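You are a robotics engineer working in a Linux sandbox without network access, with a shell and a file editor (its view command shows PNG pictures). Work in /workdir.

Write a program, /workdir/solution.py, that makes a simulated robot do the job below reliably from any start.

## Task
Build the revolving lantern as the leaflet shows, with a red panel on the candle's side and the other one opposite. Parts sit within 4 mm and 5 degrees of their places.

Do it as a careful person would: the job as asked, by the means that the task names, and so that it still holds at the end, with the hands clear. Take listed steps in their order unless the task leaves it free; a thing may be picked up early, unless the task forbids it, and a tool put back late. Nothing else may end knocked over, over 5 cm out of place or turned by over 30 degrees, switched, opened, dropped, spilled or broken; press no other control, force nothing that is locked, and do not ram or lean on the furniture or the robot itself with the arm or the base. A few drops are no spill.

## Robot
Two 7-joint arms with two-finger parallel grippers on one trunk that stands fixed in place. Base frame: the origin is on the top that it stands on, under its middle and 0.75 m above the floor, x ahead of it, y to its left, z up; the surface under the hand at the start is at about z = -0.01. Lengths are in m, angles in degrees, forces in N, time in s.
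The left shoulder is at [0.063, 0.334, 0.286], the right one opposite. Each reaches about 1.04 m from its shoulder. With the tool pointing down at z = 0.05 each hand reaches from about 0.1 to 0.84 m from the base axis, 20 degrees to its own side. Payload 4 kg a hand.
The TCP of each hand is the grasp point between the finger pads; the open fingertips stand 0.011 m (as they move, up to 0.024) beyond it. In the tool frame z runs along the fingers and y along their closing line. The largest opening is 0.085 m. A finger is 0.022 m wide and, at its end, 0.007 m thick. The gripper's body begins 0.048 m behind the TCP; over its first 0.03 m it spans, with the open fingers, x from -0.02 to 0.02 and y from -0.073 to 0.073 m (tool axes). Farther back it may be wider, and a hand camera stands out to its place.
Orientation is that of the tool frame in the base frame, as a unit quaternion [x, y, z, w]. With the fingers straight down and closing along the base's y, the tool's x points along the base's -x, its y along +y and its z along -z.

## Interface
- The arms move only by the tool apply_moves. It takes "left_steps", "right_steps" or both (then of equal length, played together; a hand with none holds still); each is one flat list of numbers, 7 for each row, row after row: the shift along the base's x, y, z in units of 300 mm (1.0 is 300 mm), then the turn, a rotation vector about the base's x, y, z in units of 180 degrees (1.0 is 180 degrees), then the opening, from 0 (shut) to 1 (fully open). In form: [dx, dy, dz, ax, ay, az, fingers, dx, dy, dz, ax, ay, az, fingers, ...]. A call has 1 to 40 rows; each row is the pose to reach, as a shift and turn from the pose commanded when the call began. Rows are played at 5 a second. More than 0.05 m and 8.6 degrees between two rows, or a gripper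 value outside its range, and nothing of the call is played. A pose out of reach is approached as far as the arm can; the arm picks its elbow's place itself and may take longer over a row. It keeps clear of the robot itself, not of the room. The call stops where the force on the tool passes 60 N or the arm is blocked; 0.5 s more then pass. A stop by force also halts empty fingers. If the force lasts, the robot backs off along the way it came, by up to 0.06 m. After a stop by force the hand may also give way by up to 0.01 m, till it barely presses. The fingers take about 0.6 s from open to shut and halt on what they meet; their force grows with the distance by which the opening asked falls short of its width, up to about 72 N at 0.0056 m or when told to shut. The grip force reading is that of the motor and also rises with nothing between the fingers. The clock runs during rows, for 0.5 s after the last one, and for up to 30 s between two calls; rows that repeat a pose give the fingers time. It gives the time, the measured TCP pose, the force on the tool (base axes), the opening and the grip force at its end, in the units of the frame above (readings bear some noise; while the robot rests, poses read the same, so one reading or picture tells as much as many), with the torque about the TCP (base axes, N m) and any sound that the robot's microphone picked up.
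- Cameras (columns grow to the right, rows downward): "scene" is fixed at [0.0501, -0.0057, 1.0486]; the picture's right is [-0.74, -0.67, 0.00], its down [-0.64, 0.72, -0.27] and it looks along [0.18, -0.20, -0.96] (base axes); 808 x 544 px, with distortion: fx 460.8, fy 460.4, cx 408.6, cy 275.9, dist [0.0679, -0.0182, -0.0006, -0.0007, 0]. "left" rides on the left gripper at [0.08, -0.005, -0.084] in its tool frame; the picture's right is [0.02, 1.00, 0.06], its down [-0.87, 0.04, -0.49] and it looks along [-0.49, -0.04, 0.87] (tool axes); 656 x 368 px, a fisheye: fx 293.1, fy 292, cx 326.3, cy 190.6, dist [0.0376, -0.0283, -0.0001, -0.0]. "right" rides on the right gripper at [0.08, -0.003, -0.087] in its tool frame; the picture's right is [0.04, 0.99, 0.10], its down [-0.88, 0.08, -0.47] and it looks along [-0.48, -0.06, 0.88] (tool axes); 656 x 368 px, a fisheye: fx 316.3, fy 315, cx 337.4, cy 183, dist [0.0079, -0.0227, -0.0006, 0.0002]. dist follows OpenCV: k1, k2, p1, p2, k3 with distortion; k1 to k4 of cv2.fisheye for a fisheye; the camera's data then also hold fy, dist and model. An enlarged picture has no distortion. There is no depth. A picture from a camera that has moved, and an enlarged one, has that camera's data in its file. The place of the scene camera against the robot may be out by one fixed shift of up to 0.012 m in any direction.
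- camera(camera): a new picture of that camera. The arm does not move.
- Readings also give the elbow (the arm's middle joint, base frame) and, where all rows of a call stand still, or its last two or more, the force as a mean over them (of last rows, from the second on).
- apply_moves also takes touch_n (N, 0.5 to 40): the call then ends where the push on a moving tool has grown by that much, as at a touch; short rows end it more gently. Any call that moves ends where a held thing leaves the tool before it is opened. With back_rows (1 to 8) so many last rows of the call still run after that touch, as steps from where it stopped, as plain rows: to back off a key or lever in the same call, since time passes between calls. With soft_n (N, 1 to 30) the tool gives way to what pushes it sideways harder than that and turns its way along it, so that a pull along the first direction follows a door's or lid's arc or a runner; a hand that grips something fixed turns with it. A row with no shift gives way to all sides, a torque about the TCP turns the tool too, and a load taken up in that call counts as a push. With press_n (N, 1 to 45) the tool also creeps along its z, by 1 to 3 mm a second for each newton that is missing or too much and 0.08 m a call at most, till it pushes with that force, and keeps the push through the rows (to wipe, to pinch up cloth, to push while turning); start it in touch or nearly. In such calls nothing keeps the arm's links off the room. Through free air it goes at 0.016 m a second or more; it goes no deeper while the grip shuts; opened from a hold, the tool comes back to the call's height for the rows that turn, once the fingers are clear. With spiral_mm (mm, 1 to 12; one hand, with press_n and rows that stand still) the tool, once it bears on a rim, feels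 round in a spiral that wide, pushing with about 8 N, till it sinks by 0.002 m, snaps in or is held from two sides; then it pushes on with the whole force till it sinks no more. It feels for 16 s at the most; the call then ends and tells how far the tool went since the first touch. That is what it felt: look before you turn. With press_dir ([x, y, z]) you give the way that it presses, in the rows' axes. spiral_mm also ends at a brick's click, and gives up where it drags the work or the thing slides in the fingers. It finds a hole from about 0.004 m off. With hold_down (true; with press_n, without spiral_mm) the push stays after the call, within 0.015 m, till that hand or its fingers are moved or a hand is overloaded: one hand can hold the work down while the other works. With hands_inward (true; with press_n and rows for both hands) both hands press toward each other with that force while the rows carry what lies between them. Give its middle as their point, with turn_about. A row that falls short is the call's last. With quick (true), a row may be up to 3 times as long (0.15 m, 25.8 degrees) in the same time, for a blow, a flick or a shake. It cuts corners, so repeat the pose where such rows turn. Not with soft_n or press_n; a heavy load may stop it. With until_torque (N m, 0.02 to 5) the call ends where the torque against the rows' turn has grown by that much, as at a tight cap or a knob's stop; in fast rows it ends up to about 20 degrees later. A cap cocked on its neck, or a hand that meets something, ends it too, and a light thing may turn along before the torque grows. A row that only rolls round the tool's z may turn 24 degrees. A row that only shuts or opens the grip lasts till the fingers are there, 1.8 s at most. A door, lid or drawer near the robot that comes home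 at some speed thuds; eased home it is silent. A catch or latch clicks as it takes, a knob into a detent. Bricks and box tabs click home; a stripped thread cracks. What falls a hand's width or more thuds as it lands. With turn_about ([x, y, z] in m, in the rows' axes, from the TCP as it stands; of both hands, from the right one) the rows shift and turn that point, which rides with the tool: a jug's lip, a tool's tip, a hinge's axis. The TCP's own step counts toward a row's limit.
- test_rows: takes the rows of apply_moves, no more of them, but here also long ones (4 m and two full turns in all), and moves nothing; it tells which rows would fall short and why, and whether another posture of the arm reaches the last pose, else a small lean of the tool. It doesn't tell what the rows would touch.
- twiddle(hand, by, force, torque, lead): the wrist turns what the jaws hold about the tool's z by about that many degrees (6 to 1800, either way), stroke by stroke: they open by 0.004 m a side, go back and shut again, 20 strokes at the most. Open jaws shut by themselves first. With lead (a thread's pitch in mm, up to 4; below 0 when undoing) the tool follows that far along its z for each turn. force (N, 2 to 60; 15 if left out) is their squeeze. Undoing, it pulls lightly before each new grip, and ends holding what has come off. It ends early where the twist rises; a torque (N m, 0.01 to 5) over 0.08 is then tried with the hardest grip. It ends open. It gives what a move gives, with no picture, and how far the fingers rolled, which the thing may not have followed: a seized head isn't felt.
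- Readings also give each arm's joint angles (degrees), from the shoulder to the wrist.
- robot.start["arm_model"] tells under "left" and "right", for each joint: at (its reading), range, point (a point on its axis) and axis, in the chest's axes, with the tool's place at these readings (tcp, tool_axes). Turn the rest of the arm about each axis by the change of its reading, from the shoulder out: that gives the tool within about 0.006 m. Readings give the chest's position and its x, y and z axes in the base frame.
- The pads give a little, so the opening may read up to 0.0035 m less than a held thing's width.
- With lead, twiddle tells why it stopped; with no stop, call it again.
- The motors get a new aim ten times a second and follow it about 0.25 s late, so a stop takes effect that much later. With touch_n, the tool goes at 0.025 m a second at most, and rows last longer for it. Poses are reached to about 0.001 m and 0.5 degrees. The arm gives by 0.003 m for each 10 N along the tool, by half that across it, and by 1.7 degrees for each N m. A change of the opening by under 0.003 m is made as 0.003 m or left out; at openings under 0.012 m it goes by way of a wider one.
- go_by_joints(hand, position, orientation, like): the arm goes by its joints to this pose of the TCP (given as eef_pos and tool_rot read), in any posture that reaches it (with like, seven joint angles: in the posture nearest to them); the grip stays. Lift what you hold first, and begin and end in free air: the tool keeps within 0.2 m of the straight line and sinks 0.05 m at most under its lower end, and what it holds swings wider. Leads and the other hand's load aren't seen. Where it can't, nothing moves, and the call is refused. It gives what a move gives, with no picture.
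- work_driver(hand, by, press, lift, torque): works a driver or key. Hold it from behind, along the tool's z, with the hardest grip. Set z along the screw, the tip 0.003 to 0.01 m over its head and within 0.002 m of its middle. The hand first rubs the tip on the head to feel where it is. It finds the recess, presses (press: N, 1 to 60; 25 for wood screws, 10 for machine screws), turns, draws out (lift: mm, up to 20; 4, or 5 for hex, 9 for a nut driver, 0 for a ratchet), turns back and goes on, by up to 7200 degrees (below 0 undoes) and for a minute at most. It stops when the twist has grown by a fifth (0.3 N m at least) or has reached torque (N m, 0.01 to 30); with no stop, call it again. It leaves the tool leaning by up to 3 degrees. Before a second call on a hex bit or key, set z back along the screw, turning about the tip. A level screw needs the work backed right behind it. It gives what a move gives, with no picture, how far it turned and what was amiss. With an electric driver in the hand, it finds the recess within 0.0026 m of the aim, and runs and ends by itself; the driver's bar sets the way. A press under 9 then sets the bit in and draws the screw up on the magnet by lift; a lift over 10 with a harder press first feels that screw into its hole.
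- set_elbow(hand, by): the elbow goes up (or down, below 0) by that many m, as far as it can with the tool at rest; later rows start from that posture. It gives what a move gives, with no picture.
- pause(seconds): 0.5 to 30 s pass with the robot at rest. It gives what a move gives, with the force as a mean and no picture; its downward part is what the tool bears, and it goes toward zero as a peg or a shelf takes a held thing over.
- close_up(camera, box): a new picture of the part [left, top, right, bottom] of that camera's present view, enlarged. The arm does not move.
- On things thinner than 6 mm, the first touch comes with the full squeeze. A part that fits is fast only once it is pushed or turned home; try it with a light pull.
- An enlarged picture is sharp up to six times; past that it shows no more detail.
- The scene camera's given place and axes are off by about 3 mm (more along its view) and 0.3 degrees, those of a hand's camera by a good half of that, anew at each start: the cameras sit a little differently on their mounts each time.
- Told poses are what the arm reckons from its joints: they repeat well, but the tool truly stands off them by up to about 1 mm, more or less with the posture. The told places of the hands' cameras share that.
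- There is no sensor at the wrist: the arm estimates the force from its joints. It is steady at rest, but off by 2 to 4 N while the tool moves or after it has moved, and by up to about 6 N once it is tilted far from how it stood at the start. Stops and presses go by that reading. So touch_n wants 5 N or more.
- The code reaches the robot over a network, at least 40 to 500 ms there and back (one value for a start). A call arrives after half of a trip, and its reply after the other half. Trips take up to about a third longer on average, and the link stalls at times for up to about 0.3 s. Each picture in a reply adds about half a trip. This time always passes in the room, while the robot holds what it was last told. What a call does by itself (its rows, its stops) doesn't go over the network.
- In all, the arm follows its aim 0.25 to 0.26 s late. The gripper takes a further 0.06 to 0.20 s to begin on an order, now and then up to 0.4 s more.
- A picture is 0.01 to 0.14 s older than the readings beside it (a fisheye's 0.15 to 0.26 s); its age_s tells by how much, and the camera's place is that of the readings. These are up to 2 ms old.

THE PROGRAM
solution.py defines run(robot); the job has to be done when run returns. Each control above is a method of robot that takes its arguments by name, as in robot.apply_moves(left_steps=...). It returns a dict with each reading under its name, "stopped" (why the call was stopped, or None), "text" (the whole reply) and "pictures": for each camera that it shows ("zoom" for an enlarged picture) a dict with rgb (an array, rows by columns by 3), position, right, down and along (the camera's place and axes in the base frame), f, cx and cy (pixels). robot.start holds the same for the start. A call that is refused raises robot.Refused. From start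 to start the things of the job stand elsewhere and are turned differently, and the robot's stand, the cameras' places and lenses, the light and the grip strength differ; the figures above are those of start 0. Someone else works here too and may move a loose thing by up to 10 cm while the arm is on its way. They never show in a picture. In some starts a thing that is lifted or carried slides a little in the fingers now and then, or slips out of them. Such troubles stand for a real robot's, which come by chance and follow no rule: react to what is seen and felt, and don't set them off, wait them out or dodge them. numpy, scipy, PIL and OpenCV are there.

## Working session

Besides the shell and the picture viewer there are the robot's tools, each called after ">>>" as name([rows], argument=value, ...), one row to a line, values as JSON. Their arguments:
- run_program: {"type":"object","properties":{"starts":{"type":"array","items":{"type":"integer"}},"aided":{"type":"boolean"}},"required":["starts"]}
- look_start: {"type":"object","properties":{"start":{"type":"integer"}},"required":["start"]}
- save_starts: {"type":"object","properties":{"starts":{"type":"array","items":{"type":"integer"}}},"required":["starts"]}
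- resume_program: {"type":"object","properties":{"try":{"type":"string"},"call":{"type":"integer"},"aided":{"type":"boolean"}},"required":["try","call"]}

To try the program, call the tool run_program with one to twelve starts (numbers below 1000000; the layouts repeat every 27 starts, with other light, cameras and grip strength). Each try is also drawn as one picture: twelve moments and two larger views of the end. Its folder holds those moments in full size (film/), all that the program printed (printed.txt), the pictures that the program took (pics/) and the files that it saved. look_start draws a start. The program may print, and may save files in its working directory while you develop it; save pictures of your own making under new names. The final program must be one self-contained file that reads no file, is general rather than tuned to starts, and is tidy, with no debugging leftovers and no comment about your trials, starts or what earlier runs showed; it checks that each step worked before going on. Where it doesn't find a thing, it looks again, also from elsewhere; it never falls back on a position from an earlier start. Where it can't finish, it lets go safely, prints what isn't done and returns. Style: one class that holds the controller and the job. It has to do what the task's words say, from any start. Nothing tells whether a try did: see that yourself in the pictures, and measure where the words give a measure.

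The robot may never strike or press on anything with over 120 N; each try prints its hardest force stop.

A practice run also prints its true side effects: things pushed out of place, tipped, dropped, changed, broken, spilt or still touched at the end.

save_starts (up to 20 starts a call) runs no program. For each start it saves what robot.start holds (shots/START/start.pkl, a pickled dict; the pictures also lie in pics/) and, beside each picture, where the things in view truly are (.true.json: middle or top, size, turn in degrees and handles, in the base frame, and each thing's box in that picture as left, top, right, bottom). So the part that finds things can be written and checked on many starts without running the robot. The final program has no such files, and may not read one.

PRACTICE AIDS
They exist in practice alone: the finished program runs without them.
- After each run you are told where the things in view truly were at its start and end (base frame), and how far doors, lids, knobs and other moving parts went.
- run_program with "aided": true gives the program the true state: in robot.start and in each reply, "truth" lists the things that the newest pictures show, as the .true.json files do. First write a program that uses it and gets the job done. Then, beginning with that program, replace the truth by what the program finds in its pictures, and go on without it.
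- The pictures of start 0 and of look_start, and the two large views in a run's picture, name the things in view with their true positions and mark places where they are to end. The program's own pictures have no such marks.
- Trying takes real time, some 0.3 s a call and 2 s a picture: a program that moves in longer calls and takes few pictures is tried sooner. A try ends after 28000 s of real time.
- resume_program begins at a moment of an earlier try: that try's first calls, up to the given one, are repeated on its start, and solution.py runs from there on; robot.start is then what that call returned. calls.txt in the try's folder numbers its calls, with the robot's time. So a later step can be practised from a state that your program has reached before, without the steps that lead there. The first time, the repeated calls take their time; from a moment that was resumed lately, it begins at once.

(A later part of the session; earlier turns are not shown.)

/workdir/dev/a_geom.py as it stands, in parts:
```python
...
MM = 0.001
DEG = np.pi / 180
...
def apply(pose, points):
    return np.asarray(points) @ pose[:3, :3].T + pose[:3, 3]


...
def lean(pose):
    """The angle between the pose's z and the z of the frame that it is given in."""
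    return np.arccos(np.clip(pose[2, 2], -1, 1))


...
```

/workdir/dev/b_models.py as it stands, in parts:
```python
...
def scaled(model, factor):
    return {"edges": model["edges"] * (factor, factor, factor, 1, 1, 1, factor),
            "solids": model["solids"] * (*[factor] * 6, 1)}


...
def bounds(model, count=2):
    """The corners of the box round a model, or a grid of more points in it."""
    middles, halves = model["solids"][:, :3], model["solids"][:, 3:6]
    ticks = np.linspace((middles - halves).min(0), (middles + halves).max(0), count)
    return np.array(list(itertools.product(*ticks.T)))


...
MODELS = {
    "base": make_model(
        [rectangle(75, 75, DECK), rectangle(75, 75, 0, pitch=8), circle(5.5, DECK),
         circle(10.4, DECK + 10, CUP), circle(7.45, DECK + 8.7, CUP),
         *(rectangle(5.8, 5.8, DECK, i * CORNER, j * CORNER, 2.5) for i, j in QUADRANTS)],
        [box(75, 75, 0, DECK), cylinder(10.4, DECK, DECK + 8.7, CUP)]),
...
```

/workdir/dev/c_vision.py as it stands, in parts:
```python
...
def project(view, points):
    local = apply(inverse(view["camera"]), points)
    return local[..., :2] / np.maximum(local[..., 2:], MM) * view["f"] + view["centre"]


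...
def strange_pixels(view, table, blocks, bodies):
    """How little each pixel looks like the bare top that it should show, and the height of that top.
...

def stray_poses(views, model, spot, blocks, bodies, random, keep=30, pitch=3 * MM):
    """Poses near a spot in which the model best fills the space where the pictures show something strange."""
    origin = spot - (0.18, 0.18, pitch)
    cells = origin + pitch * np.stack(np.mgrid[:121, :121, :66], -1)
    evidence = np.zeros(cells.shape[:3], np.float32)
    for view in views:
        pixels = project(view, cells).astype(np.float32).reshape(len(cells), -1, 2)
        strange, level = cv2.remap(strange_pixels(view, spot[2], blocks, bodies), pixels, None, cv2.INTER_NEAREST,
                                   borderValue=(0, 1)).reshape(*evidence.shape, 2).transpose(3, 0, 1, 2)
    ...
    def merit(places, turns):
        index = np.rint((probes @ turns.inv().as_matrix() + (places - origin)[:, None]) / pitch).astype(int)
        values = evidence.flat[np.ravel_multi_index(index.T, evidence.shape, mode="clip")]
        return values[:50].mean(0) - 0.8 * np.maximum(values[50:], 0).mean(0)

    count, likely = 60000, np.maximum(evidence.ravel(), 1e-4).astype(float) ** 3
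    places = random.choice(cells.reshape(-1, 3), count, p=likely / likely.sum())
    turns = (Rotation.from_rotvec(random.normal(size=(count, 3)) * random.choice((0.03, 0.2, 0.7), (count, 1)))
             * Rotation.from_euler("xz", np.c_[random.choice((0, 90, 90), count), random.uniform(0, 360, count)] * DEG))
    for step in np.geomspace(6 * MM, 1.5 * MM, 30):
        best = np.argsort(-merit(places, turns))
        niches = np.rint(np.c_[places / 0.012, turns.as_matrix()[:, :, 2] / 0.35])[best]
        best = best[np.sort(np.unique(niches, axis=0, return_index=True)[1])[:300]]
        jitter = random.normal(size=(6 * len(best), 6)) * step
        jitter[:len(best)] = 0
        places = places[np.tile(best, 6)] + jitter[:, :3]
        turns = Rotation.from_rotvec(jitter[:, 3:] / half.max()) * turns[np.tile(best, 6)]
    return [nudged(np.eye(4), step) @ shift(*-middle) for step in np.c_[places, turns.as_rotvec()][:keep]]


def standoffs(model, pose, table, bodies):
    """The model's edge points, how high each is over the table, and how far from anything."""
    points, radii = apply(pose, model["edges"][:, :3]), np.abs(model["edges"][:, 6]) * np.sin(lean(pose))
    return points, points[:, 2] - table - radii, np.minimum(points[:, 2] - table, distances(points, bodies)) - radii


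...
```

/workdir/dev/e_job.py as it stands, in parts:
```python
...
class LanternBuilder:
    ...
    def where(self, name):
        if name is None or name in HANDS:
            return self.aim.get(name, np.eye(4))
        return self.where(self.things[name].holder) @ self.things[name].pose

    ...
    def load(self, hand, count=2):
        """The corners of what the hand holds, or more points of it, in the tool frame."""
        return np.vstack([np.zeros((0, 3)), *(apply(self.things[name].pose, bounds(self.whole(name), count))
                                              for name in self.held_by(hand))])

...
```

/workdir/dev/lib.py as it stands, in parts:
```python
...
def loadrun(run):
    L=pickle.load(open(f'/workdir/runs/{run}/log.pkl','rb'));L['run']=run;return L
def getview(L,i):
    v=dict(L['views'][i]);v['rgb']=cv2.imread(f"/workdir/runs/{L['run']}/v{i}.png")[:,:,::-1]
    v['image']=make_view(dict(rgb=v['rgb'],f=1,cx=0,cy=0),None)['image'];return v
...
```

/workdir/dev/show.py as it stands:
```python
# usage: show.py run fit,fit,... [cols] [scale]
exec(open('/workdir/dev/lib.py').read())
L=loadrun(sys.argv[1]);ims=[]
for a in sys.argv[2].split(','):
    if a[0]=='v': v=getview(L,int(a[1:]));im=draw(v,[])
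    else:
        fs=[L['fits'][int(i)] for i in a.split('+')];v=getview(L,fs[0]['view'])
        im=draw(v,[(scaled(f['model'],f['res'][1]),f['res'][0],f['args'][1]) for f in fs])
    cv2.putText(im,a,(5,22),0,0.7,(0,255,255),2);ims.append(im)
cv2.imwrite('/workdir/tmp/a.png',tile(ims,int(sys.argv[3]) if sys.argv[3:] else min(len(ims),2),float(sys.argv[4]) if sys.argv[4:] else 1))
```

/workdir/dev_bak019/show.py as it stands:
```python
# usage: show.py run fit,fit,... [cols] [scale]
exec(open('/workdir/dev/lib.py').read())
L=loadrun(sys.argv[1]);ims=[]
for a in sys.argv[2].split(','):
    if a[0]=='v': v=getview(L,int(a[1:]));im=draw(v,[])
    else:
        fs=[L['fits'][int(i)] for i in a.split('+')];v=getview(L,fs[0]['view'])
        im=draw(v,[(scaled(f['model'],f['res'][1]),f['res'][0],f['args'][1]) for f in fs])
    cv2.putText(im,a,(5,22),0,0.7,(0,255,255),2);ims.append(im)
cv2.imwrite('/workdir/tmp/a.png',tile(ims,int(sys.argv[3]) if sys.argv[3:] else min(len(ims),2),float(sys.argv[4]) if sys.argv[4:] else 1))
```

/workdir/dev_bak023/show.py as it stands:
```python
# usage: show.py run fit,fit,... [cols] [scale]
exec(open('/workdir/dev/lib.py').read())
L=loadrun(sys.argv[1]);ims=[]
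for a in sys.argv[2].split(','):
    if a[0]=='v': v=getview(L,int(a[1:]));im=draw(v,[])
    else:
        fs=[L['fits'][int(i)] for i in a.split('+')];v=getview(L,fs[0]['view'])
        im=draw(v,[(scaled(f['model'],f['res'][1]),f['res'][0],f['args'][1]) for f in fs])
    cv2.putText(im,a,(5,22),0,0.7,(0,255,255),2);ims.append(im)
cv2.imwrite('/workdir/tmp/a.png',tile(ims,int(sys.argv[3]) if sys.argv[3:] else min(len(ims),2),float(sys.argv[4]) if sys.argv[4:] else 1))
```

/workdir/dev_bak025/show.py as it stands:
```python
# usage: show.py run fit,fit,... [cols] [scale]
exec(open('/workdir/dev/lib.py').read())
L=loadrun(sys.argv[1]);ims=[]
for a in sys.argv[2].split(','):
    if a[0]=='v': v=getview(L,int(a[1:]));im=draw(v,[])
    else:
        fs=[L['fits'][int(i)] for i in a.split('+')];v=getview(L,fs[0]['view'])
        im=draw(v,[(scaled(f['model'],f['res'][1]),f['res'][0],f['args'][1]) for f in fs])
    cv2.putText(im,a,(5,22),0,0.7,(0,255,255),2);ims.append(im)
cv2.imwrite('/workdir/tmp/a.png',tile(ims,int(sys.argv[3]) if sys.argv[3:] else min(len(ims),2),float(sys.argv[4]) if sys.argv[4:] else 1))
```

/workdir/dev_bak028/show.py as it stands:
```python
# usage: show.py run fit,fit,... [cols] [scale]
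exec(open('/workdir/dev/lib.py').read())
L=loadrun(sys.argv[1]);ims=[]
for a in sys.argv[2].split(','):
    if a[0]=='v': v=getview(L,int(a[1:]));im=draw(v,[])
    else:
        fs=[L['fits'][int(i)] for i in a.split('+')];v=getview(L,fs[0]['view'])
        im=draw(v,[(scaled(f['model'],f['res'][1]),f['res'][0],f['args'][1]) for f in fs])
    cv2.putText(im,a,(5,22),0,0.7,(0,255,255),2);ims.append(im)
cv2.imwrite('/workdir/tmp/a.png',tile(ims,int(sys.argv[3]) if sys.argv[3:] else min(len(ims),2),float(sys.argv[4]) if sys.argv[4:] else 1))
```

>>> run_program(starts=[82,84,87,88], aided=true)

```text
start 82: the program ran to its end; ended at 1373 s after 619 calls; force stops 0; side effects: none; picture: runs/028_start82/film.png
truly, at the start (base frame, m): lantern base middle [0.205, -0.021, 0.012], turned 97.0 degrees; lantern post middle [0.229, 0.381, 0.072], turned 98.0 degrees; lantern post middle [0.241, 0.183, 0.072], turned -176.0 degrees; lantern post middle [0.235, 0.282, 0.072], turned 94.0 degrees; lantern post middle [0.238, 0.233, 0.072], turned -85.0 degrees; spindle middle [0.232, 0.332, 0.045], turned -8.0 degrees; short candle middle [0.155, 0.249, 0.009], turned -16.0 degrees; fish drum middle [0.355, 0.216, 0.02], turned 6.0 degrees; red panel middle [0.399, -0.187, 0.051], turned -86.0 degrees; yellow panel middle [0.317, -0.193, 0.051], turned 94.0 degrees; yellow panel middle [0.28, -0.196, 0.051], turned -86.0 degrees; red panel middle [0.359, -0.19, 0.051], turned 94.0 degrees; lantern crown middle [0.369, -0.399, 0.013], turned 112.0 degrees; panel rack middle [0.338, -0.192, 0.005], turned -86.0 degrees; leaflet middle [0.574, 0.152, 0.123], turned -86.0 degrees; post rack middle [0.235, 0.282, 0.007], turned -86.0 degrees
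truly, at the end (base frame, m): lantern base middle [0.205, -0.021, 0.012], turned 97.0 degrees; lantern post middle [0.157, -0.083, 0.072], turned 96.0 degrees; lantern post middle [0.254, 0.041, 0.072], turned -172.0 degrees; lantern post middle [0.267, -0.07, 0.072], turned 7.0 degrees; lantern post middle [0.144, 0.027, 0.072], turned -173.0 degrees; spindle middle [0.205, -0.021, 0.045], turned -108.0 degrees; short candle middle [0.226, -0.019, 0.037], turned -132.0 degrees; fish drum middle [0.206, -0.022, 0.08], turned -33.0 degrees; red panel middle [0.151, -0.028, 0.075], turned -83.0 degrees; yellow panel middle [0.199, 0.034, 0.075], turned -173.0 degrees; yellow panel middle [0.212, -0.076, 0.075], turned 7.0 degrees; red panel middle [0.261, -0.014, 0.075], turned 97.0 degrees; lantern crown middle [0.206, -0.021, 0.15], turned -173.0 degrees; stack of craft paper middle [0.481, 0.512, -0.001], turned -113.0 degrees
real 1894 cpu 186

start 84: the program ran to its end; ended at 2065 s after 838 calls; force stops 0; side effects: none; picture: runs/028_start84/film.png
truly, at the start (base frame, m): lantern base middle [0.331, -0.161, 0.015], turned -119.0 degrees; lantern post middle [0.18, 0.129, 0.073], turned 86.0 degrees; lantern post middle [0.179, 0.082, 0.073], turned 89.0 degrees; lantern post middle [0.178, 0.034, 0.073], turned 87.0 degrees; lantern post middle [0.176, -0.062, 0.073], turned -91.0 degrees; spindle middle [0.177, -0.014, 0.047], turned 173.0 degrees; short candle middle [0.416, 0.171, 0.012], turned 99.0 degrees; fish drum middle [0.345, 0.352, 0.023], turned 169.0 degrees; red panel middle [0.208, -0.375, 0.052], turned 102.0 degrees; yellow panel middle [0.169, -0.383, 0.052], turned 102.0 degrees; yellow panel middle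 [0.244, -0.367, 0.052], turned 102.0 degrees; red panel middle [0.283, -0.359, 0.052], turned 102.0 degrees; lantern crown middle [0.264, -0.565, 0.016], turned -120.0 degrees; stack of craft paper middle [0.637, -0.58, 0.003], turned -72.0 degrees; leaflet middle [0.592, -0.094, 0.136], turned -74.0 degrees; post rack middle [0.178, 0.034, 0.01], turned -91.0 degrees
truly, at the end (base frame, m): lantern base middle [0.33, -0.161, 0.015], turned -119.0 degrees; lantern post middle [0.257, -0.182, 0.073], turned 152.0 degrees; lantern post middle [0.351, -0.234, 0.073], turned 61.0 degrees; lantern post middle [0.309, -0.089, 0.073], turned 61.0 degrees; lantern post middle [0.403, -0.14, 0.073], turned -119.0 degrees; spindle middle [0.33, -0.161, 0.046], turned 40.0 degrees; short candle middle [0.313, -0.151, 0.039], turned 121.0 degrees; fish drum middle [0.33, -0.162, 0.08], turned -175.0 degrees; red panel middle [0.283, -0.135, 0.075], turned -119.0 degrees; yellow panel middle [0.196, -0.665, -0.002], turned -44.0 degrees; yellow panel middle [0.304, -0.208, 0.075], turned 152.0 degrees; red panel middle [0.378, -0.187, 0.075], turned 61.0 degrees; lantern crown middle [0.33, -0.161, 0.148], turned -29.0 degrees; panel rack middle [0.226, -0.371, 0.008], turned -78.0 degrees
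yellow panel 2 the right hand did not get where it was sent
While clearing the hands, the right hand did not get where it was sent.
real 2470 cpu 391

start 87: the program ran to its end; ended at 1186 s after 560 calls; force stops 0; side effects: none; picture: runs/028_start87/film.png
truly, at the start (base frame, m): lantern base middle [0.333, -0.122, 0.018], turned 104.0 degrees; lantern post middle [0.174, 0.231, 0.081], turned -75.0 degrees; lantern post middle [0.191, 0.181, 0.081], turned -67.0 degrees; lantern post middle [0.243, 0.031, 0.082], turned -161.0 degrees; lantern post middle [0.226, 0.081, 0.081], turned 21.0 degrees; spindle middle [0.209, 0.131, 0.052], turned 112.0 degrees; short candle middle [0.414, 0.029, 0.014], turned -44.0 degrees; fish drum middle [0.132, -0.172, 0.026], turned 45.0 degrees; red panel middle [0.191, -0.322, 0.059], turned -92.0 degrees; yellow panel middle [0.149, -0.321, 0.059], turned -92.0 degrees; yellow panel middle [0.273, -0.325, 0.059], turned 88.0 degrees; red panel middle [0.233, -0.324, 0.059], turned 88.0 degrees; lantern crown middle [0.378, -0.538, 0.019], turned -17.0 degrees; leaflet middle [0.578, -0.193, 0.139], turned -82.0 degrees; panel rack middle [0.211, -0.323, 0.01], turned -92.0 degrees; stack of craft paper middle [0.682, -0.519, 0.004], turned -66.0 degrees
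truly, at the end (base frame, m): lantern base middle [0.334, -0.123, 0.018], turned 104.0 degrees; lantern post middle [0.29, -0.195, 0.081], turned -77.0 degrees; lantern post middle [0.262, -0.08, 0.081], turned -76.0 degrees; lantern post middle [0.377, -0.052, 0.081], turned -166.0 degrees; lantern post middle [0.405, -0.167, 0.081], turned 14.0 degrees; spindle middle [0.334, -0.123, 0.052], turned 36.0 degrees; short candle middle [0.356, -0.117, 0.044], turned -61.0 degrees; fish drum middle [0.333, -0.123, 0.089], turned 58.0 degrees; red panel middle [0.392, -0.11, 0.084], turned -76.0 degrees; yellow panel middle [0.32, -0.066, 0.084], turned 14.0 degrees; yellow panel middle [0.349, -0.181, 0.084], turned 14.0 degrees; red panel middle [0.277, -0.138, 0.084], turned 104.0 degrees; lantern crown middle [0.334, -0.123, 0.164], turned 104.0 degrees
real 1613 cpu 163

start 88: the program ran to its end; ended at 1345 s after 565 calls; force stops 0; side effects: none; picture: runs/028_start88/film.png
truly, at the start (base frame, m): lantern base middle [0.279, -0.274, 0.016], turned -88.0 degrees; lantern post middle [0.204, 0.06, 0.072], turned 63.0 degrees; lantern post middle [0.183, 0.018, 0.072], turned 63.0 degrees; lantern post middle [0.161, -0.023, 0.072], turned -114.0 degrees; lantern post middle [0.119, -0.107, 0.072], turned 153.0 degrees; spindle middle [0.14, -0.065, 0.047], turned 127.0 degrees; short candle middle [0.429, -0.099, 0.013], turned -44.0 degrees; fish drum middle [0.326, -0.058, 0.023], turned -101.0 degrees; red panel middle [0.182, -0.437, 0.052], turned -101.0 degrees; yellow panel middle [0.29, -0.458, 0.052], turned 79.0 degrees; yellow panel middle [0.256, -0.451, 0.052], turned -101.0 degrees; red panel middle [0.219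, -0.444, 0.052], turned 79.0 degrees; lantern crown middle [0.302, -0.663, 0.017], turned 169.0 degrees; panel rack middle [0.236, -0.448, 0.009], turned -101.0 degrees; leaflet middle [0.604, -0.274, 0.122], turned -80.0 degrees; post rack middle [0.161, -0.023, 0.011], turned -117.0 degrees
truly, at the end (base frame, m): lantern base middle [0.279, -0.27, 0.016], turned -89.0 degrees; lantern post middle [0.227, -0.323, 0.072], turned 2.0 degrees; lantern post middle [0.226, -0.218, 0.072], turned 1.0 degrees; lantern post middle [0.332, -0.321, 0.072], turned -179.0 degrees; lantern post middle [0.33, -0.216, 0.072], turned 91.0 degrees; spindle middle [0.279, -0.27, 0.046], turned 116.0 degrees; short candle middle [0.26, -0.27, 0.039], turned -148.0 degrees; fish drum middle [0.279, -0.27, 0.079], turned 125.0 degrees; red panel middle [0.226, -0.27, 0.075], turned 91.0 degrees; yellow panel middle [0.278, -0.217, 0.075], turned -180.0 degrees; yellow panel middle [0.28, -0.322, 0.075], turned 1.0 degrees; red panel middle [0.331, -0.268, 0.075], turned 91.0 degrees; lantern crown middle [0.278, -0.269, 0.146], turned 1.0 degrees; panel rack middle [0.235, -0.447, 0.009], turned -102.0 degrees
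real 1865 cpu 159
```

```bash
cd /workdir && python3 dev/sum.py '028*'; grep -c INJECT runs/028*/log.txt
```

```text
028_start82 1373.3 s0.9906 z-0.0072 | ca@31 !slip S#0(0.69 90 90 [-2 1 -1]) S#1(0.78 90 90 [-2 1 -0]) HAND_ l1.4 | sp@136 r0.2 low(ated#125 0.54) | dr@171 l-1.0 | po1@201 l0.5 | po2@236 l0.6 | po3@269 !slip l0.4 | po4@323 drawn r0.1 | repa2@416 mov(held#222 -0. -0. 3.8 r0.0) mov(held#225 -0. -0. 3.6 r0.0) r-0.2 | repa1@447 mov(held#236 -0. -0.1 4.1 r0.0) r0.3 | yepa1@474 r0.0 | yepa2@504 !slip r1.6 | cr@551 mov(efit#267 -1.2 4.5 0.2 r0.4) !slip S#2(1.03 0 0 [ 0 1 -0]) S#3(1.00 0 0 [ 0 -0 0]) low(efit#276 0.52) r0.9
028_start84 2064.4 s0.9561 z-0.0036 | ca@32 !slip S#0(0.30 84 90 [ 3 110 3]) S#1(0.30 90 90 [ 7 97 0]) S#2(0.31 75 90 [ 3 110 3]) S#3(0.27 90 90 [ 3 110 1]) S#4(0.26 90 90 [ 9 96 1]) !the candle is nowhere to be seen S#5(0.30 90 90 [10 97 -0]) S#6(0.28 92 90 [11 96 2]) S#7(0.30 90 90 [ 3 110 1]) S#8(0.32 75 90 [ 3 110 3]) S#9(0.27 90 90 [ 3 110 1]) S#10(0.27 90 90 [11 96 1]) !the candle is nowhere to be seen S#11(0.33 96 90 [ 3 109 4]) S#12(0.29 90 90 [ 2 109 1]) S#13(0.79 90 90 [1 2 1]) S#14(0.79 90 90 [ 1 2 -0]) HAND_ r0.7 | sp@255 low(held#118 0.56) r-0.3 | dr@290 l-1.2 | po1@322 r0.8 | po2@355 !slip r0.1 | po3@409 low(held#187 0.46) low(held#190 0.52) r4.3 | po4@441 drawn r0.3 | repa2@502 r-0.3 | yepa1@531 mov(held#230 -0.3 -0.2 -5.8 r0.0) mov(held#233 -0.3 -0.2 -5.7 r0.0) r5.4 | repa1@561 low(held#240 0.56) r0.3 | yepa2@591 !slip S#15(0.80 70 110 [ 1 -0 -1]) S#16(0.77 110 110 [ 1 0 -1]) !the fingers did not shut on the yellow panel 2 as they should S#17(0.80 108 108 [ 1 0 -0]) S#18(0.80 108 108 [ 1 -0 -0]) !the fingers did not shut on the yellow panel 2 as they should S#19(0.82 106 106 [ 1 0 -0]) S#20(0.77 74 106 [ 1 0 -1]) SCOOP !the right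 hand did not get where it was sent | cr@738 !slip S#21(0.91 1 1 [0 0 0]) S#22(0.92 1 1 [-0 0 0]) STOP@1921.2 the held thing left the tool; t !slip S#23(0.91 1 1 [ 1 1 -1]) S#24(0.92 1 1 [0 0 0]) low(efit#268 0.55) low(held#272 0.57) r1.7
028_start87 1186.1 s1.0567 z-0.0035 | ca@32 low(held#97 0.57) low(held#100 0.52) l0.2 | sp@77 !slip r0.1 | dr@133 l-1.2 | po1@162 r0.1 | po2@198 !slip r0.4 | po3@250 r-0.2 | po4@282 drawn r0.4 | yepa2@353 mov(ated#227 -2.1 -0.1 0.1 r0.3) mov(held#232 0.2 0.1 7.4 r0.1) r-0.3 | repa2@385 !slip low(held#247 0.59) l-0.4 mov(ated#251 3.4 0.8 0.2 r1.5) | repa1@432 l0.1 | yepa1@461 l0.8 | cr@490 !slip S#0(1.04 0 0 [-1 -1 -1]) S#1(1.02 0 0 [ 0 -1 -0]) r1.5 low(efit#284 0.55)
028_start88 1344.5 s0.9363 z-0.0032 | ca@32 r0.2 | sp@61 !slip r0.5 | dr@114 mov(efit#129 -3.1 -2.2 0.2 r0.1) r-1.0 mov(ated#138 -1.2 -0.4 -0. r2.8) | po1@145 r0.8 | po2@179 r0.4 | po3@211 !slip r0.6 | po4@263 drawn r0.3 | yepa2@355 r0.5 | yepa1@385 r0.8 | repa2@415 !slip r0.3 | repa1@461 low(held#262 0.52) low(held#265 0.49) r0.7 | cr@495 !slip S#0(1.04 0 0 [-1 1 -1]) S#1(0.99 0 0 [-1 1 -0]) low(efit#279 0.58) r1.3
runs/028_start82/log.txt:4
runs/028_start84/log.txt:4
runs/028_start87/log.txt:4
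runs/028_start88/log.txt:4
```

```bash
cd /workdir && awk '/===== yellow panel 2/,/===== crown/' runs/028_start84/log.txt | grep -v "go_by_joints\|  follow" | cut -c1-210 | tail -60; awk '/===== candle/,/===== spindle/' runs/028_start84/log.txt | grep "INJECT\|stray\|!" | cut -c1-150
```

```text
1365.1   set_fingers right 0.0194 -> None w 0.0199 g 0.0 F [1.3, -0.3, -1.5] e [ 0.2  0.2 -0.4  0.1  0.1  0. ]
1376.4    fit#248 v119 refit panel rack share 1.00 size 1.002 d [0.2 0.1 0.2] [ 0.  -0.1 -0. ]
1381.4    fit#249 v120 refit panel rack share 0.98 size 1.001 d [0.1 0.1 0.3] [ 0.  -0.1  0. ]
1383.5    fit#250 v120 fit_seated yellow panel 2 share 0.85 size 1.001 d [-0.5  0.1  0.3] [0.1 0.1 0.3]
1387.4   feel_down right <171.8 -392.0 106.7 y-78.0 t-36.1> -> -0.0003 w 0.0199 g 0.1 F [0.5, 1.4, 0.7] e [ 0.2  0.3 -0.3 -0.2  0.2  0.2]
1389.3   set_fingers right 0.0000 -> None w 0.0032 g 85.0 F [0.4, 1.4, 0.7] e [ 0.2  0.2 -0.2 -0.3  0.2  0.2]
1389.3   grasp right yellow panel 2 <9.3 -0.0 106.2 y-0.0 t-36.0> -> None 
1391.2   take yellow panel 2 <354.9 -113.6 23.1 y-28.7 t0.0> -> None 
1393.8   INJECT yellow panel 2 [ 183.1 -397.   222.6]
1395.7  ! insert the yellow panel 2 slipped out of the right hand
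1406.0    fit#251 v121 refit panel rack share 0.79 size 1.001 d [-0.1  0.   0.1] [ 0.  -0.   0.1]
1406.0    fit#252 v121 fit_seated yellow panel 2 share 0.21 size 0.999 d [ 0.4 -0.1  0. ] [ 0.5 -0.1 -0.6]
1410.1   set_fingers left 0.0850 -> None w 0.0851 g 0.2 F [0.7, -0.8, 0.4] e [ 0.4  0.6 -0.2 -0.1 -0.1  0.2]
1422.8   set_fingers right 0.0850 -> None w 0.0847 g 0.0 F [0.3, 1.1, 0.3] e [-0.1 -0.3 -0.2  0.1  0.1  0.1]
1442.0    stray#15 v122 yellow panel 2 merit 0.80 lean 70 110 [ 1. -0. -1.]
1478.5    stray#16 v125 yellow panel 2 merit 0.77 lean 110 110 [ 1.  0. -1.]
1478.5   recover yellow panel 2 <-0.0 -53.6 26.8 y180.0 t0.0> -> None 
1496.1   set_fingers right 0.0340 -> None w 0.0344 g 0.0 F [0.5, 1.2, -0.7] e [-0.  -0.2 -0.2 -0.1 -0.1  0. ]
1500.7    fit#253 v128 refit yellow panel 2 share 0.73 size 0.999 d [-0.1 -0.7 -0.1] [ 0.  -0.2 -0.1]
1506.3    fit#254 v129 refit yellow panel 2 share 0.66 size 1.000 d [-0.6  0.4  0.1] [ 0.1  0.  -0. ]
1511.1   feel_down right <180.3 -466.9 40.8 y11.1 t20.3> -> -0.0002 w 0.0344 g 0.0 F [0.0, 2.3, -0.2] e [ 0.   0.2 -0.1  0.   0.1  0.1]
1517.5   set_fingers right 0.0000 -> None w 0.0 g 65.3 F [-0.4, 2.2, -0.2] e [-0.  -0.4 -0.3 -0.1 -0.   0.1]
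1519.2   set_fingers right 0.0000 -> None w 0.0 g 65.1 F [-0.7, 1.6, -1.0] e [-0.4  0.3  0.4 -0.2 -0.1  0. ]
1521.1   set_fingers right 0.0194 -> None w 0.0199 g 0.0 F [-0.7, 1.4, -0.8] e [-0.4  0.3  0.2 -0.1  0.  -0. ]
1521.1  ! scoop the fingers did not shut on the yellow panel 2 as they should
1521.1  ! take the fingers did not shut on the yellow panel 2 as they should
1528.4    fit#255 v130 refit panel rack share 0.82 size 1.000 d [-0.  -0.2  0. ] [ 0.  -0.1  0. ]
1528.4    fit#256 v130 fit_seated yellow panel 2 share 0.11 size 1.001 d [-0.  -0.2  0.1] [ 0.9 -0.2 -0.1]
1528.4   set_fingers left 0.0850 -> None w 0.0851 g 0.0 F [0.4, -1.1, 0.4] e [ 0.5  0.5 -0.2 -0.1 -0.1  0.2]
1536.1   set_fingers right 0.0850 -> None w 0.0847 g 0.0 F [1.1, 1.9, -0.1] e [-0.2  0.3  0.1 -0.1  0.1 -0.1]
1554.9    stray#17 v131 yellow panel 2 merit 0.80 lean 108 108 [ 1.  0. -0.]
1603.5    stray#18 v134 yellow panel 2 merit 0.80 lean 108 108 [ 1. -0. -0.]
1603.5   recover yellow panel 2 <-0.0 -53.6 26.8 y180.0 t0.0> -> None 
1619.9   set_fingers right 0.0340 -> None w 0.0344 g 0.1 F [0.1, 1.5, 0.7] e [-0.6  0.3 -0.5  0.1 -0.   0.1]
1624.4    fit#257 v137 refit yellow panel 2 share 0.77 size 0.999 d [-0.  -0.2 -0.1] [-0.  0. -0.]
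1629.9    fit#258 v138 refit yellow panel 2 share 0.68 size 1.000 d [-0.7  0.2 -0. ] [ 0.  -0.  -0.1]
1634.7   feel_down right <174.1 -452.2 39.2 y14.7 t18.1> -> -0.0002 w 0.0344 g 0.1 F [0.2, 1.6, 1.3] e [-0.2  0.2 -0.   0.1  0.2 -0.1]
1641.3   set_fingers right 0.0000 -> None w 0.0 g 71.7 F [0.8, 1.7, 0.2] e [ 0.3 -0.3  0.1  0.1  0.2 -0.1]
1643.0   set_fingers right 0.0000 -> None w 0.0 g 71.9 F [0.5, 1.5, -0.5] e [-0.  -0.2 -0.1 -0.   0.1 -0.1]
1644.9   set_fingers right 0.0194 -> None w 0.0199 g 0.4 F [0.5, 1.6, -0.5] e [ 0.1 -0.3 -0.3  0.1  0.2 -0.1]
1644.9  ! scoop the fingers did not shut on the yellow panel 2 as they should
1644.9  ! take the fingers did not shut on the yellow panel 2 as they should
1652.3    fit#259 v139 refit panel rack share 0.86 size 1.000 d [-0.3  0.2  0. ] [ 0. -0. -0.]
1652.3    fit#260 v139 fit_seated yellow panel 2 share 0.24 size 1.000 d [-1.  -0.2  0.6] [ 1.7 -3.5  0.9]
1652.3   set_fingers left 0.0850 -> None w 0.0851 g 0.0 F [1.3, 0.3, 0.6] e [-0.3 -0.4  0.1  0.2 -0.2 -0.3]
1661.2   set_fingers right 0.0850 -> None w 0.0851 g 0.0 F [0.9, 1.5, -1.4] e [-0.3 -0.4  0.1  0.1  0.2  0. ]
1688.1    stray#19 v140 yellow panel 2 merit 0.82 lean 106 106 [ 1.  0. -0.]
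1743.2    stray#20 v143 yellow panel 2 merit 0.77 lean 74 106 [ 1.  0. -1.]
1743.2   recover yellow panel 2 <-0.0 -53.6 26.8 y180.0 t0.0> -> None 
1758.9   set_fingers right 0.0340 -> None w 0.034 g 0.6 F [1.3, 0.9, 0.4] e [-0.4 -0.3 -0.1  0.1 -0.1 -0. ]
1767.7    fit#261 v146 refit yellow panel 2 share 0.70 size 1.000 d [ 0.1 -0.2 -0. ] [-0.1 -0.1 -0.1]
1773.3    fit#262 v147 refit yellow panel 2 share 0.69 size 1.001 d [-0.8  0.4  0.4] [-0.1 -0.2  0. ]
1778.1   feel_down right <130.5 -456.0 31.3 y22.5 t15.8> -> -0.0004 w 0.0336 g 0.1 F [1.3, 1.2, 0.3] e [-0.   0.3 -0.3  0.1  0.3  0.2]
1783.9   set_fingers right 0.0000 -> None w 0.0032 g 84.9 F [1.5, -0.7, -1.0] e [ 0.6 -1.9 -0.8 -0.6 -0.1  0.1]
1785.7   set_fingers right 0.0000 -> None w 0.0032 g 84.5 F [1.8, -1.6, -3.9] e [ 0.6 -1.4 -1.9 -1.  -0.2  0.1]
1785.7   scoop yellow panel 2 right <49.5 19.2 63.6 y146.2 t-90.0> <-19.1 31.3 0.0 y40.0 t0.0> <62.8 0.0 63.6 y116.6 t-90.0> -> None 
1787.6  ! take the right hand did not get where it was sent
1791.5  ! hand_over the right hand did not get where it was sent
1791.5  ! build_in the right hand did not get where it was sent
1805.2 ===== crown call 738 real 2169
 138.3   INJECT candle [412.3 170.  118.2]
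 140.8  ! insert the candle slipped out of the left hand
 165.4    stray#0 v12 candle merit 0.30 lean 84 90 [  3. 110.   3.]
 194.1    stray#1 v15 candle merit 0.30 lean 90 90 [ 7. 97.  0.]
 218.7    stray#2 v18 candle merit 0.31 lean 75 90 [  3. 110.   3.]
 242.5    stray#3 v21 candle merit 0.27 lean 90 90 [  3. 110.   1.]
 269.7    stray#4 v24 candle merit 0.26 lean 90 90 [ 9. 96.  1.]
 269.7  ! recover the candle is nowhere to be seen
 297.6    stray#5 v27 candle merit 0.30 lean 90 90 [10. 97. -0.]
 325.5    stray#6 v30 candle merit 0.28 lean 92 90 [11. 96.  2.]
 348.6    stray#7 v33 candle merit 0.30 lean 90 90 [  3. 110.   1.]
 372.2    stray#8 v36 candle merit 0.32 lean 75 90 [  3. 110.   3.]
 394.7    stray#9 v39 candle merit 0.27 lean 90 90 [  3. 110.   1.]
 420.7    stray#10 v42 candle merit 0.27 lean 90 90 [11. 96.  1.]
 420.7  ! recover the candle is nowhere to be seen
 450.5    stray#11 v45 candle merit 0.33 lean 96 90 [  3. 109.   4.]
 479.8    stray#12 v48 candle merit 0.29 lean 90 90 [  2. 109.   1.]
 518.5    stray#13 v51 candle merit 0.79 lean 90 90 [1. 2. 1.]
 550.9    stray#14 v54 candle merit 0.79 lean 90 90 [ 1.  2. -0.]
```

View /workdir/runs/028_start84/film.png

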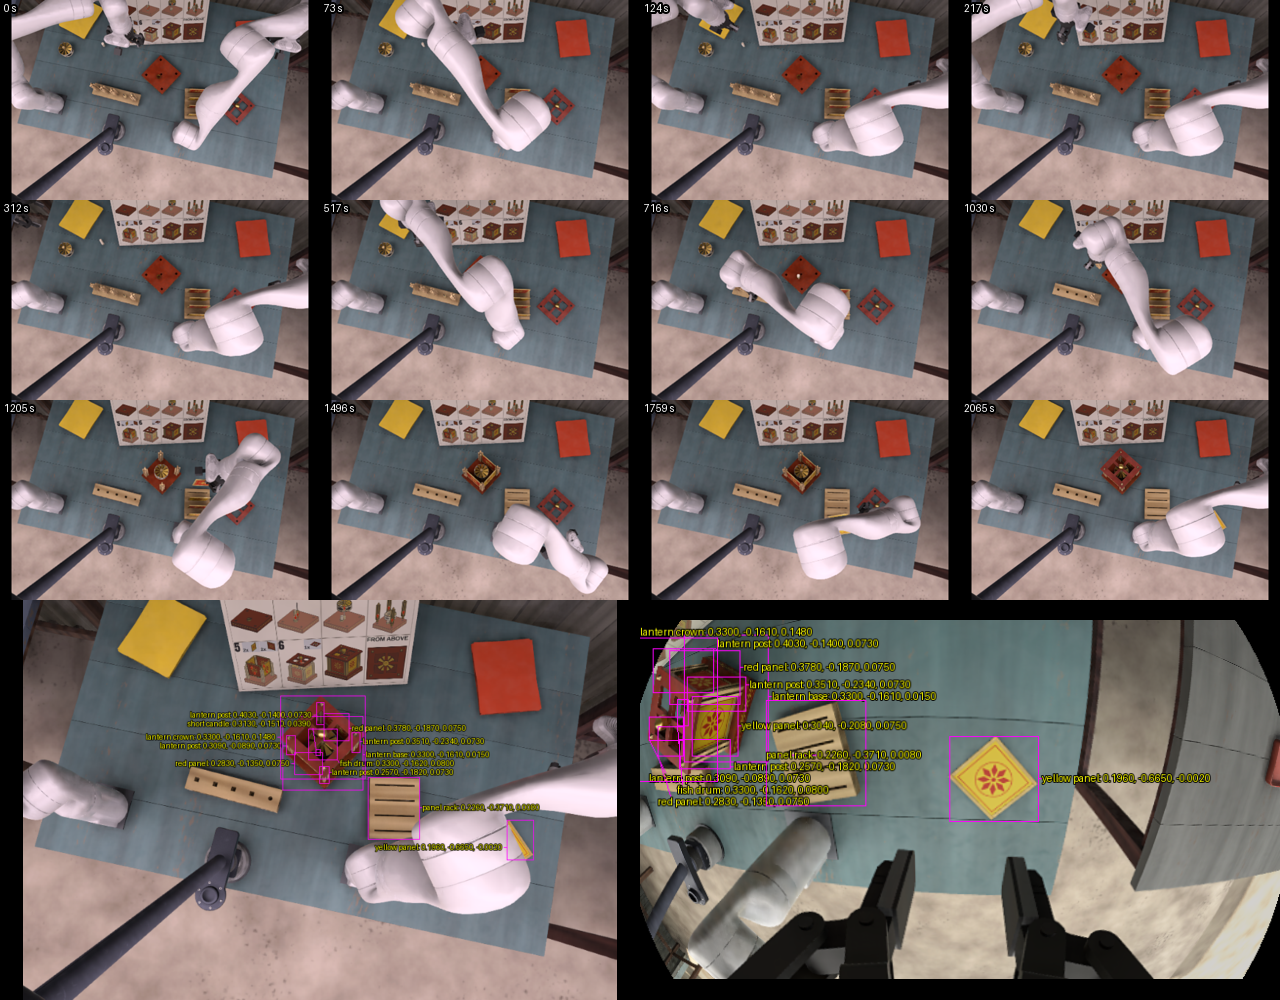

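```bash
cd /workdir && awk '/^1783.9/,/===== crown/' runs/028_start84/log.txt | cut -c1-330 | head -30; awk '/^1743/,/^1783/' runs/028_start84/log.txt | grep "go_by\|follow" | cut -c1-200; python3 dev/show.py 028_start84 v12,v13,v14,v51,v146,v143 3 0.6; cat tmp/f.py
```

```text
1783.9   set_fingers right 0.0000 -> None w 0.0032 g 84.9 F [1.5, -0.7, -1.0] e [ 0.6 -1.9 -0.8 -0.6 -0.1  0.1]
1785.7   set_fingers right 0.0000 -> None w 0.0032 g 84.5 F [1.8, -1.6, -3.9] e [ 0.6 -1.4 -1.9 -1.  -0.2  0.1]
1785.7   scoop yellow panel 2 right <49.5 19.2 63.6 y146.2 t-90.0> <-19.1 31.3 0.0 y40.0 t0.0> <62.8 0.0 63.6 y116.6 t-90.0> -> None 
1787.6  ! take the right hand did not get where it was sent
1791.5  ! hand_over the right hand did not get where it was sent
1791.5  ! build_in the right hand did not get where it was sent
1805.2   follow right . -> None q [-56.1, 7.1, -3.5, 88.9, 0.1, 83.9, 53.0] dq 4
1805.2 ===== crown call 738 real 2169
1766.2   go_by_joints right <135.3 -482.5 212.0 y22.5 t15.7> -> None q [-74.5, 28.2, -0.5, 112.2, -5.4, 88.4, 106.1] dq 0
exec(open('/workdir/dev/lib.py').read())
for a in sys.argv[1:]:
    r,ii=a.split(':');L=loadrun(r);out=[]
    for i in ii.split(','):
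        S=L['strays'][int(i)];V=[getview(L,k) for k in S['views']];m=scaled(MODELS[kind_of(S['name'])],V[0]['size']);t=time.time()
        q,P=find_stray(V,m,*S['args'][1:]);c=apply(P,bounds(m).mean(0))
        T=min([t for v in V for t in v['truth'] if t['name'].endswith(kind_of(S['name']))],key=lambda t:np.linalg.norm(c-t['centre']))
        out.append(f"#{i} {S['res'][0]:.2f}->{q:.2f} {lean(P)/DEG:.0f}/{T['tilt']} e{np.linalg.norm(c-T['centre'])*1000:.0f}")
    print(r,' | '.join(out),round(time.time()-t))
```

View /workdir/tmp/a.png

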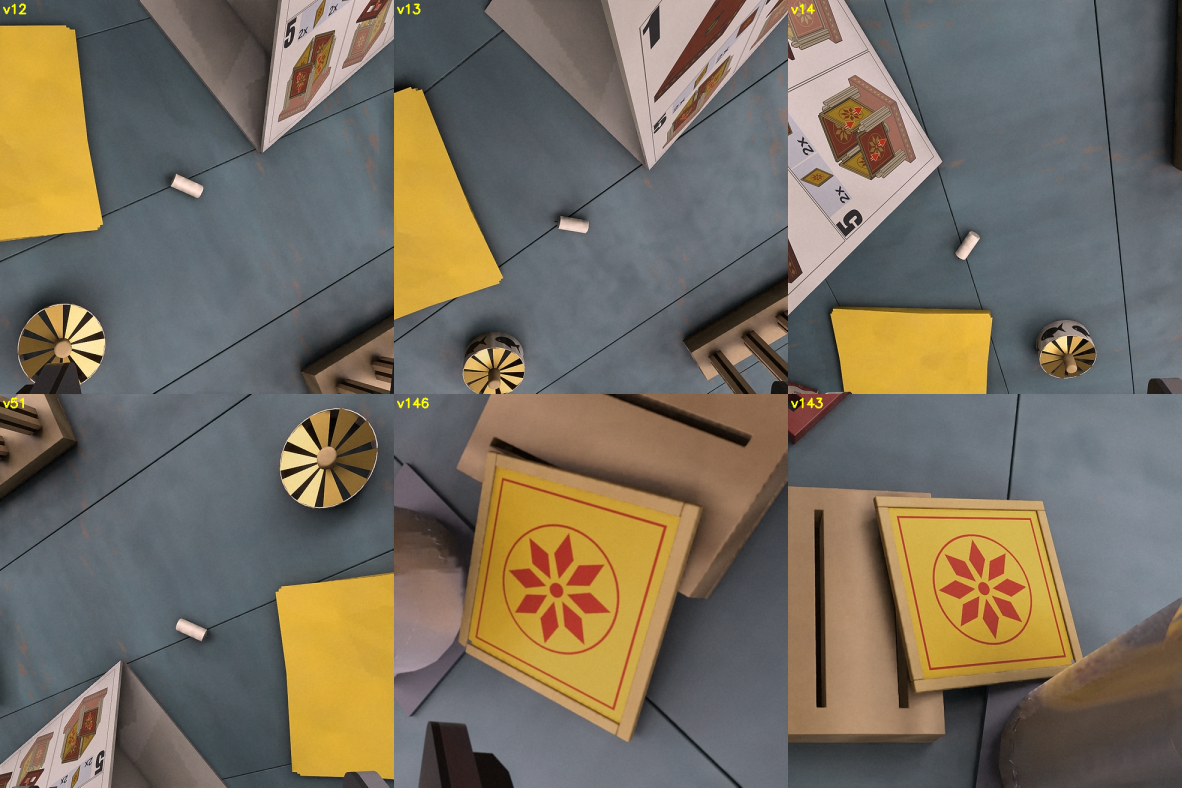

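```bash
cd /workdir && export OMP_NUM_THREADS=1 && cat > tmp/g.py <<'EOF'
exec(open('/workdir/dev/lib.py').read())
L=loadrun('028_start84');S=L['strays'][0];V=[getview(L,k) for k in S['views']];m=scaled(MODELS['candle'],V[0]['size'])
_,spot,blocks,bodies,guesses=S['args']
T=[t for v in V for t in v['truth'] if t['name'].endswith('candle')];print([t['centre'] for t in T],spot)
ims=[]
for v in V:
    sp=strange_pixels(v,spot[2],blocks,bodies);ims.append(cv2.resize(np.dstack([sp[...,0]*255]*2+[np.where(sp[...,1]==1,128,sp[...,0]*255)]),(420,420)))
cv2.imwrite('tmp/a.png',np.hstack(ims))
for p in stray_poses(V,m,spot,blocks,bodies,np.random.default_rng(0))[:30:3]: print(np.rint((apply(p,bounds(m).mean(0))-T[0]['centre'])*1000),round(lean(p)/DEG))
EOF
python3 tmp/g.py
```

```text
[[0.431, 0.185, 0.003], [0.431, 0.185, 0.003], [0.431, 0.185, 0.003]] [ 0.415  0.17  -0.004]
[  4. 108.   3.] 93
[  4. 108.   1.] 106
[  4. 108.   2.] 100
[ 8. 97.  4.] 91
[ 20. 154.   3.] 80
[  4. 104.   1.] 118
[153.  57.  11.] 20
[ 25. 156.   2.] 91
[155.  57.  11.] 22
[  5. 106.   5.] 126[ WARN:0@0.334] global loadsave.cpp:1063 imwrite_ Unsupported depth image for selected encoder is fallbacked to CV_8U.
```

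View /workdir/tmp/a.png

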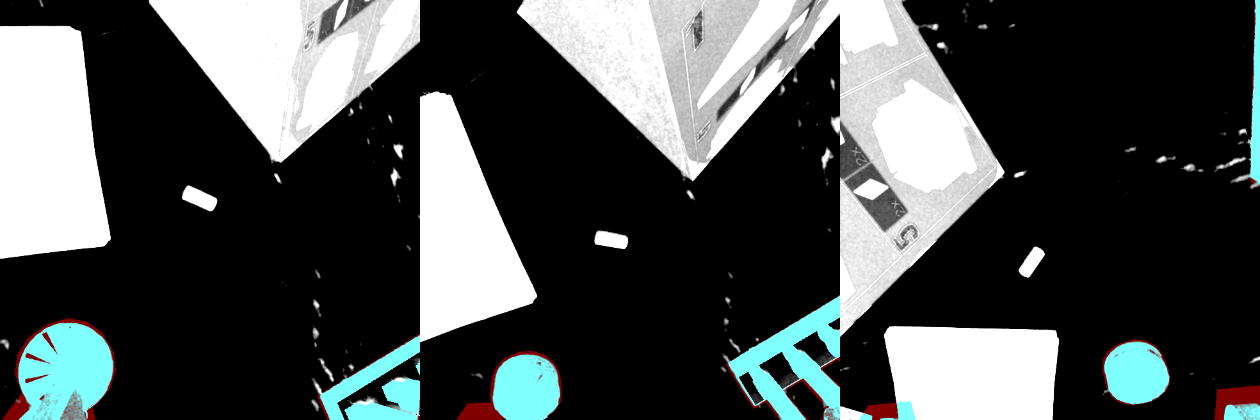

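```bash
cd /workdir && export OMP_NUM_THREADS=1 && cat >> tmp/g.py <<'EOF'
c=np.array(T[0]['centre'])
for v in V:
    sp=strange_pixels(v,spot[2],blocks,bodies);px=project(v,c);print(px*420/v['image'].shape[0],sp[int(px[1]),int(px[0])],v['image'].shape)
import inspect as I
src=open('dev/c_vision.py').read();src=src[src.index('def stray_poses'):src.index('def standoffs')]
src=src.replace("    for step in np.geomspace(6 * MM","    near=np.linalg.norm(places-c,axis=1)<.02;print('near',near.sum(),(evidence>.5).sum(),((evidence>.5)&(np.linalg.norm(cells-c,axis=-1)<.03)).sum(),np.sort(merit(places,turns)[near])[-5:],np.sort(merit(places,turns))[[-3000,-300,-1]])\n    for step in np.geomspace(6 * MM")
src=src.replace("        niches =","        print(round(merit(places,turns).max(),2),round(merit(places,turns)[np.linalg.norm(places-c,axis=1)<.02].max(initial=-1),2),end='|')\n        niches =")
exec(src);stray_poses(V,m,spot,blocks,bodies,np.random.default_rng(0))
EOF
python3 tmp/g.py 2>&1 | tail -6
```

```text
[  5. 106.   5.] 126
[199.883 198.07 ] [ 1.    -0.004] (656, 656, 3)
[191.318 239.053] [ 1.    -0.004] (656, 656, 3)
[191.691 261.301] [ 1.    -0.004] (656, 656, 3)
near 235 84820 250 [0.594 0.603 0.609 0.699 0.733] [0.486 0.64  0.877]
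0.88 0.73|0.88 0.73|0.89 0.73|0.89 0.8|0.89 0.8|0.89 0.8|0.92 0.8|0.92 0.8|0.92 0.8|0.94 0.8|0.94 0.8|0.97 0.86|0.97 0.86|0.97 0.86|0.97 0.86|0.97 0.86|0.97 0.86|0.97 0.86|0.97 0.87|1.0 0.87|1.0 0.87|1.0 0.87|1.0 0.87|1.0 0.88|1.0 0.88|1.0 0.88|1.0 0.88|1.0 0.89|1.0 0.89|1.0 0.89|
```

```bash
cd /workdir && sed -n 722,740p runs/028_start84/calls.txt | cut -c1-260; ls runs/028_start84 | grep -v "^v[0-9]"; python3 - <<'EOF'
import pickle,glob
for d in sorted(glob.glob('/workdir/runs/02*')):
    try: L=pickle.load(open(d+'/log.pkl','rb'))
    except Exception as e: continue
    S=L.get('strays',[])
    if S: print(d.split('/')[-1],len(S[0]['args']),' '.join(f"{i}{s['name'][:2]}" for i,s in enumerate(S) if i<26))
EOF
```

```text
722 1771.9 s apply_moves
723 1773.3 s pause
724 1773.7 s close_up
725 1775.4 s apply_moves
726 1778.1 s apply_moves
727 1782.0 s apply_moves
728 1783.9 s apply_moves
729 1785.7 s apply_moves
730 1787.6 s apply_moves
731 1791.5 s apply_moves
732 1793.4 s apply_moves
733 1795.5 s apply_moves
734 1797.6 s apply_moves
735 1798.7 s apply_moves
736 1801.2 s apply_moves
737 1803.5 s apply_moves
738 1805.2 s apply_moves
739 1808.1 s apply_moves
740 1813.5 s go_by_joints
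calls.txt
film
film.png
log.pkl
log.txt
pics
printed.txt
solution.py
state_255.pkl
state_290.pkl
state_32.pkl
state_322.pkl
state_355.pkl
state_409.pkl
state_441.pkl
state_502.pkl
state_531.pkl
state_561.pkl
state_591.pkl
state_738.pkl
021_start28 4 0cr 1cr
021_start6 4 0dr 1dr
022_start13 4 0ca 1ca 2sp 3sp 4dr 5dr 6po 7po 8po 9po 10po 11po 12po 13po 14po 15po
022_start29 4 0ca 1ca 2ca 3sp 4sp 5dr 6dr 7po 8po 9po 10po
022_start31 4 0ca 1ca 2dr 3dr 4po 5po
022_start32 4 0ca 1ca 2sp 3sp 4sp 5sp 6sp 7sp 8dr 9dr 10po 11po 12po 13po
022_start38 4 0ca 1ca 2sp 3sp 4dr 5dr 6po 7po 8po 9po
022_start7 4 0sp 1sp 2dr 3dr 4dr 5dr 6dr 7dr 8po 9po 10po 11po
023_start54 4 0re 1re 2ye 3ye
023_start56 4 0ye 1ye 2ye 3ye 4ye 5ye 6ye 7ye 8ye 9ye 10ye 11ye 12ye 13ye 14ye 15cr 16cr
023_start58 4 0cr 1cr 2cr 3cr 4cr 5cr
023_start59 4 0re 1re 2cr 3cr 4cr 5cr
023_start62 4 0ye 1ye 2ye 3ye 4ye 5ye 6ye 7ye 8ye 9cr 10cr 11cr 12cr
023_start66 4 0ye 1ye 2ye 3ye 4cr 5cr
025_start55 4 0dr 1dr
025_start57 4 0cr 1cr
025_start60 4 0po 1po
025_start63 4 0cr 1cr
027_start108 5 0po 1po 2ye 3ye 4re 5re 6re 7re 8re 9re
027_start113 5 0re 1re 2re 3re 4re 5re 6ye 7ye 8ye 9ye 10ye 11ye 12ye 13ye 14ye 15ye
027_start116 5 0ye 1ye 2ye 3ye 4re 5re 6re 7re
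027_start91 5 0po 1po 2po 3po 4po 5po 6po 7po 8ye 9ye
027_start92 5 0ye 1ye 2re 3re 4re 5re 6ye 7ye
027_start93 5 0re 1re 2ye 3ye
028_start82 5 0ca 1ca 2cr 3cr
028_start84 5 0ca 1ca 2ca 3ca 4ca 5ca 6ca 7ca 8ca 9ca 10ca 11ca 12ca 13ca 14ca 15ye 16ye 17ye 18ye 19ye 20ye 21cr 22cr 23cr 24cr
028_start87 5 0cr 1cr
028_start88 5 0cr 1cr
```

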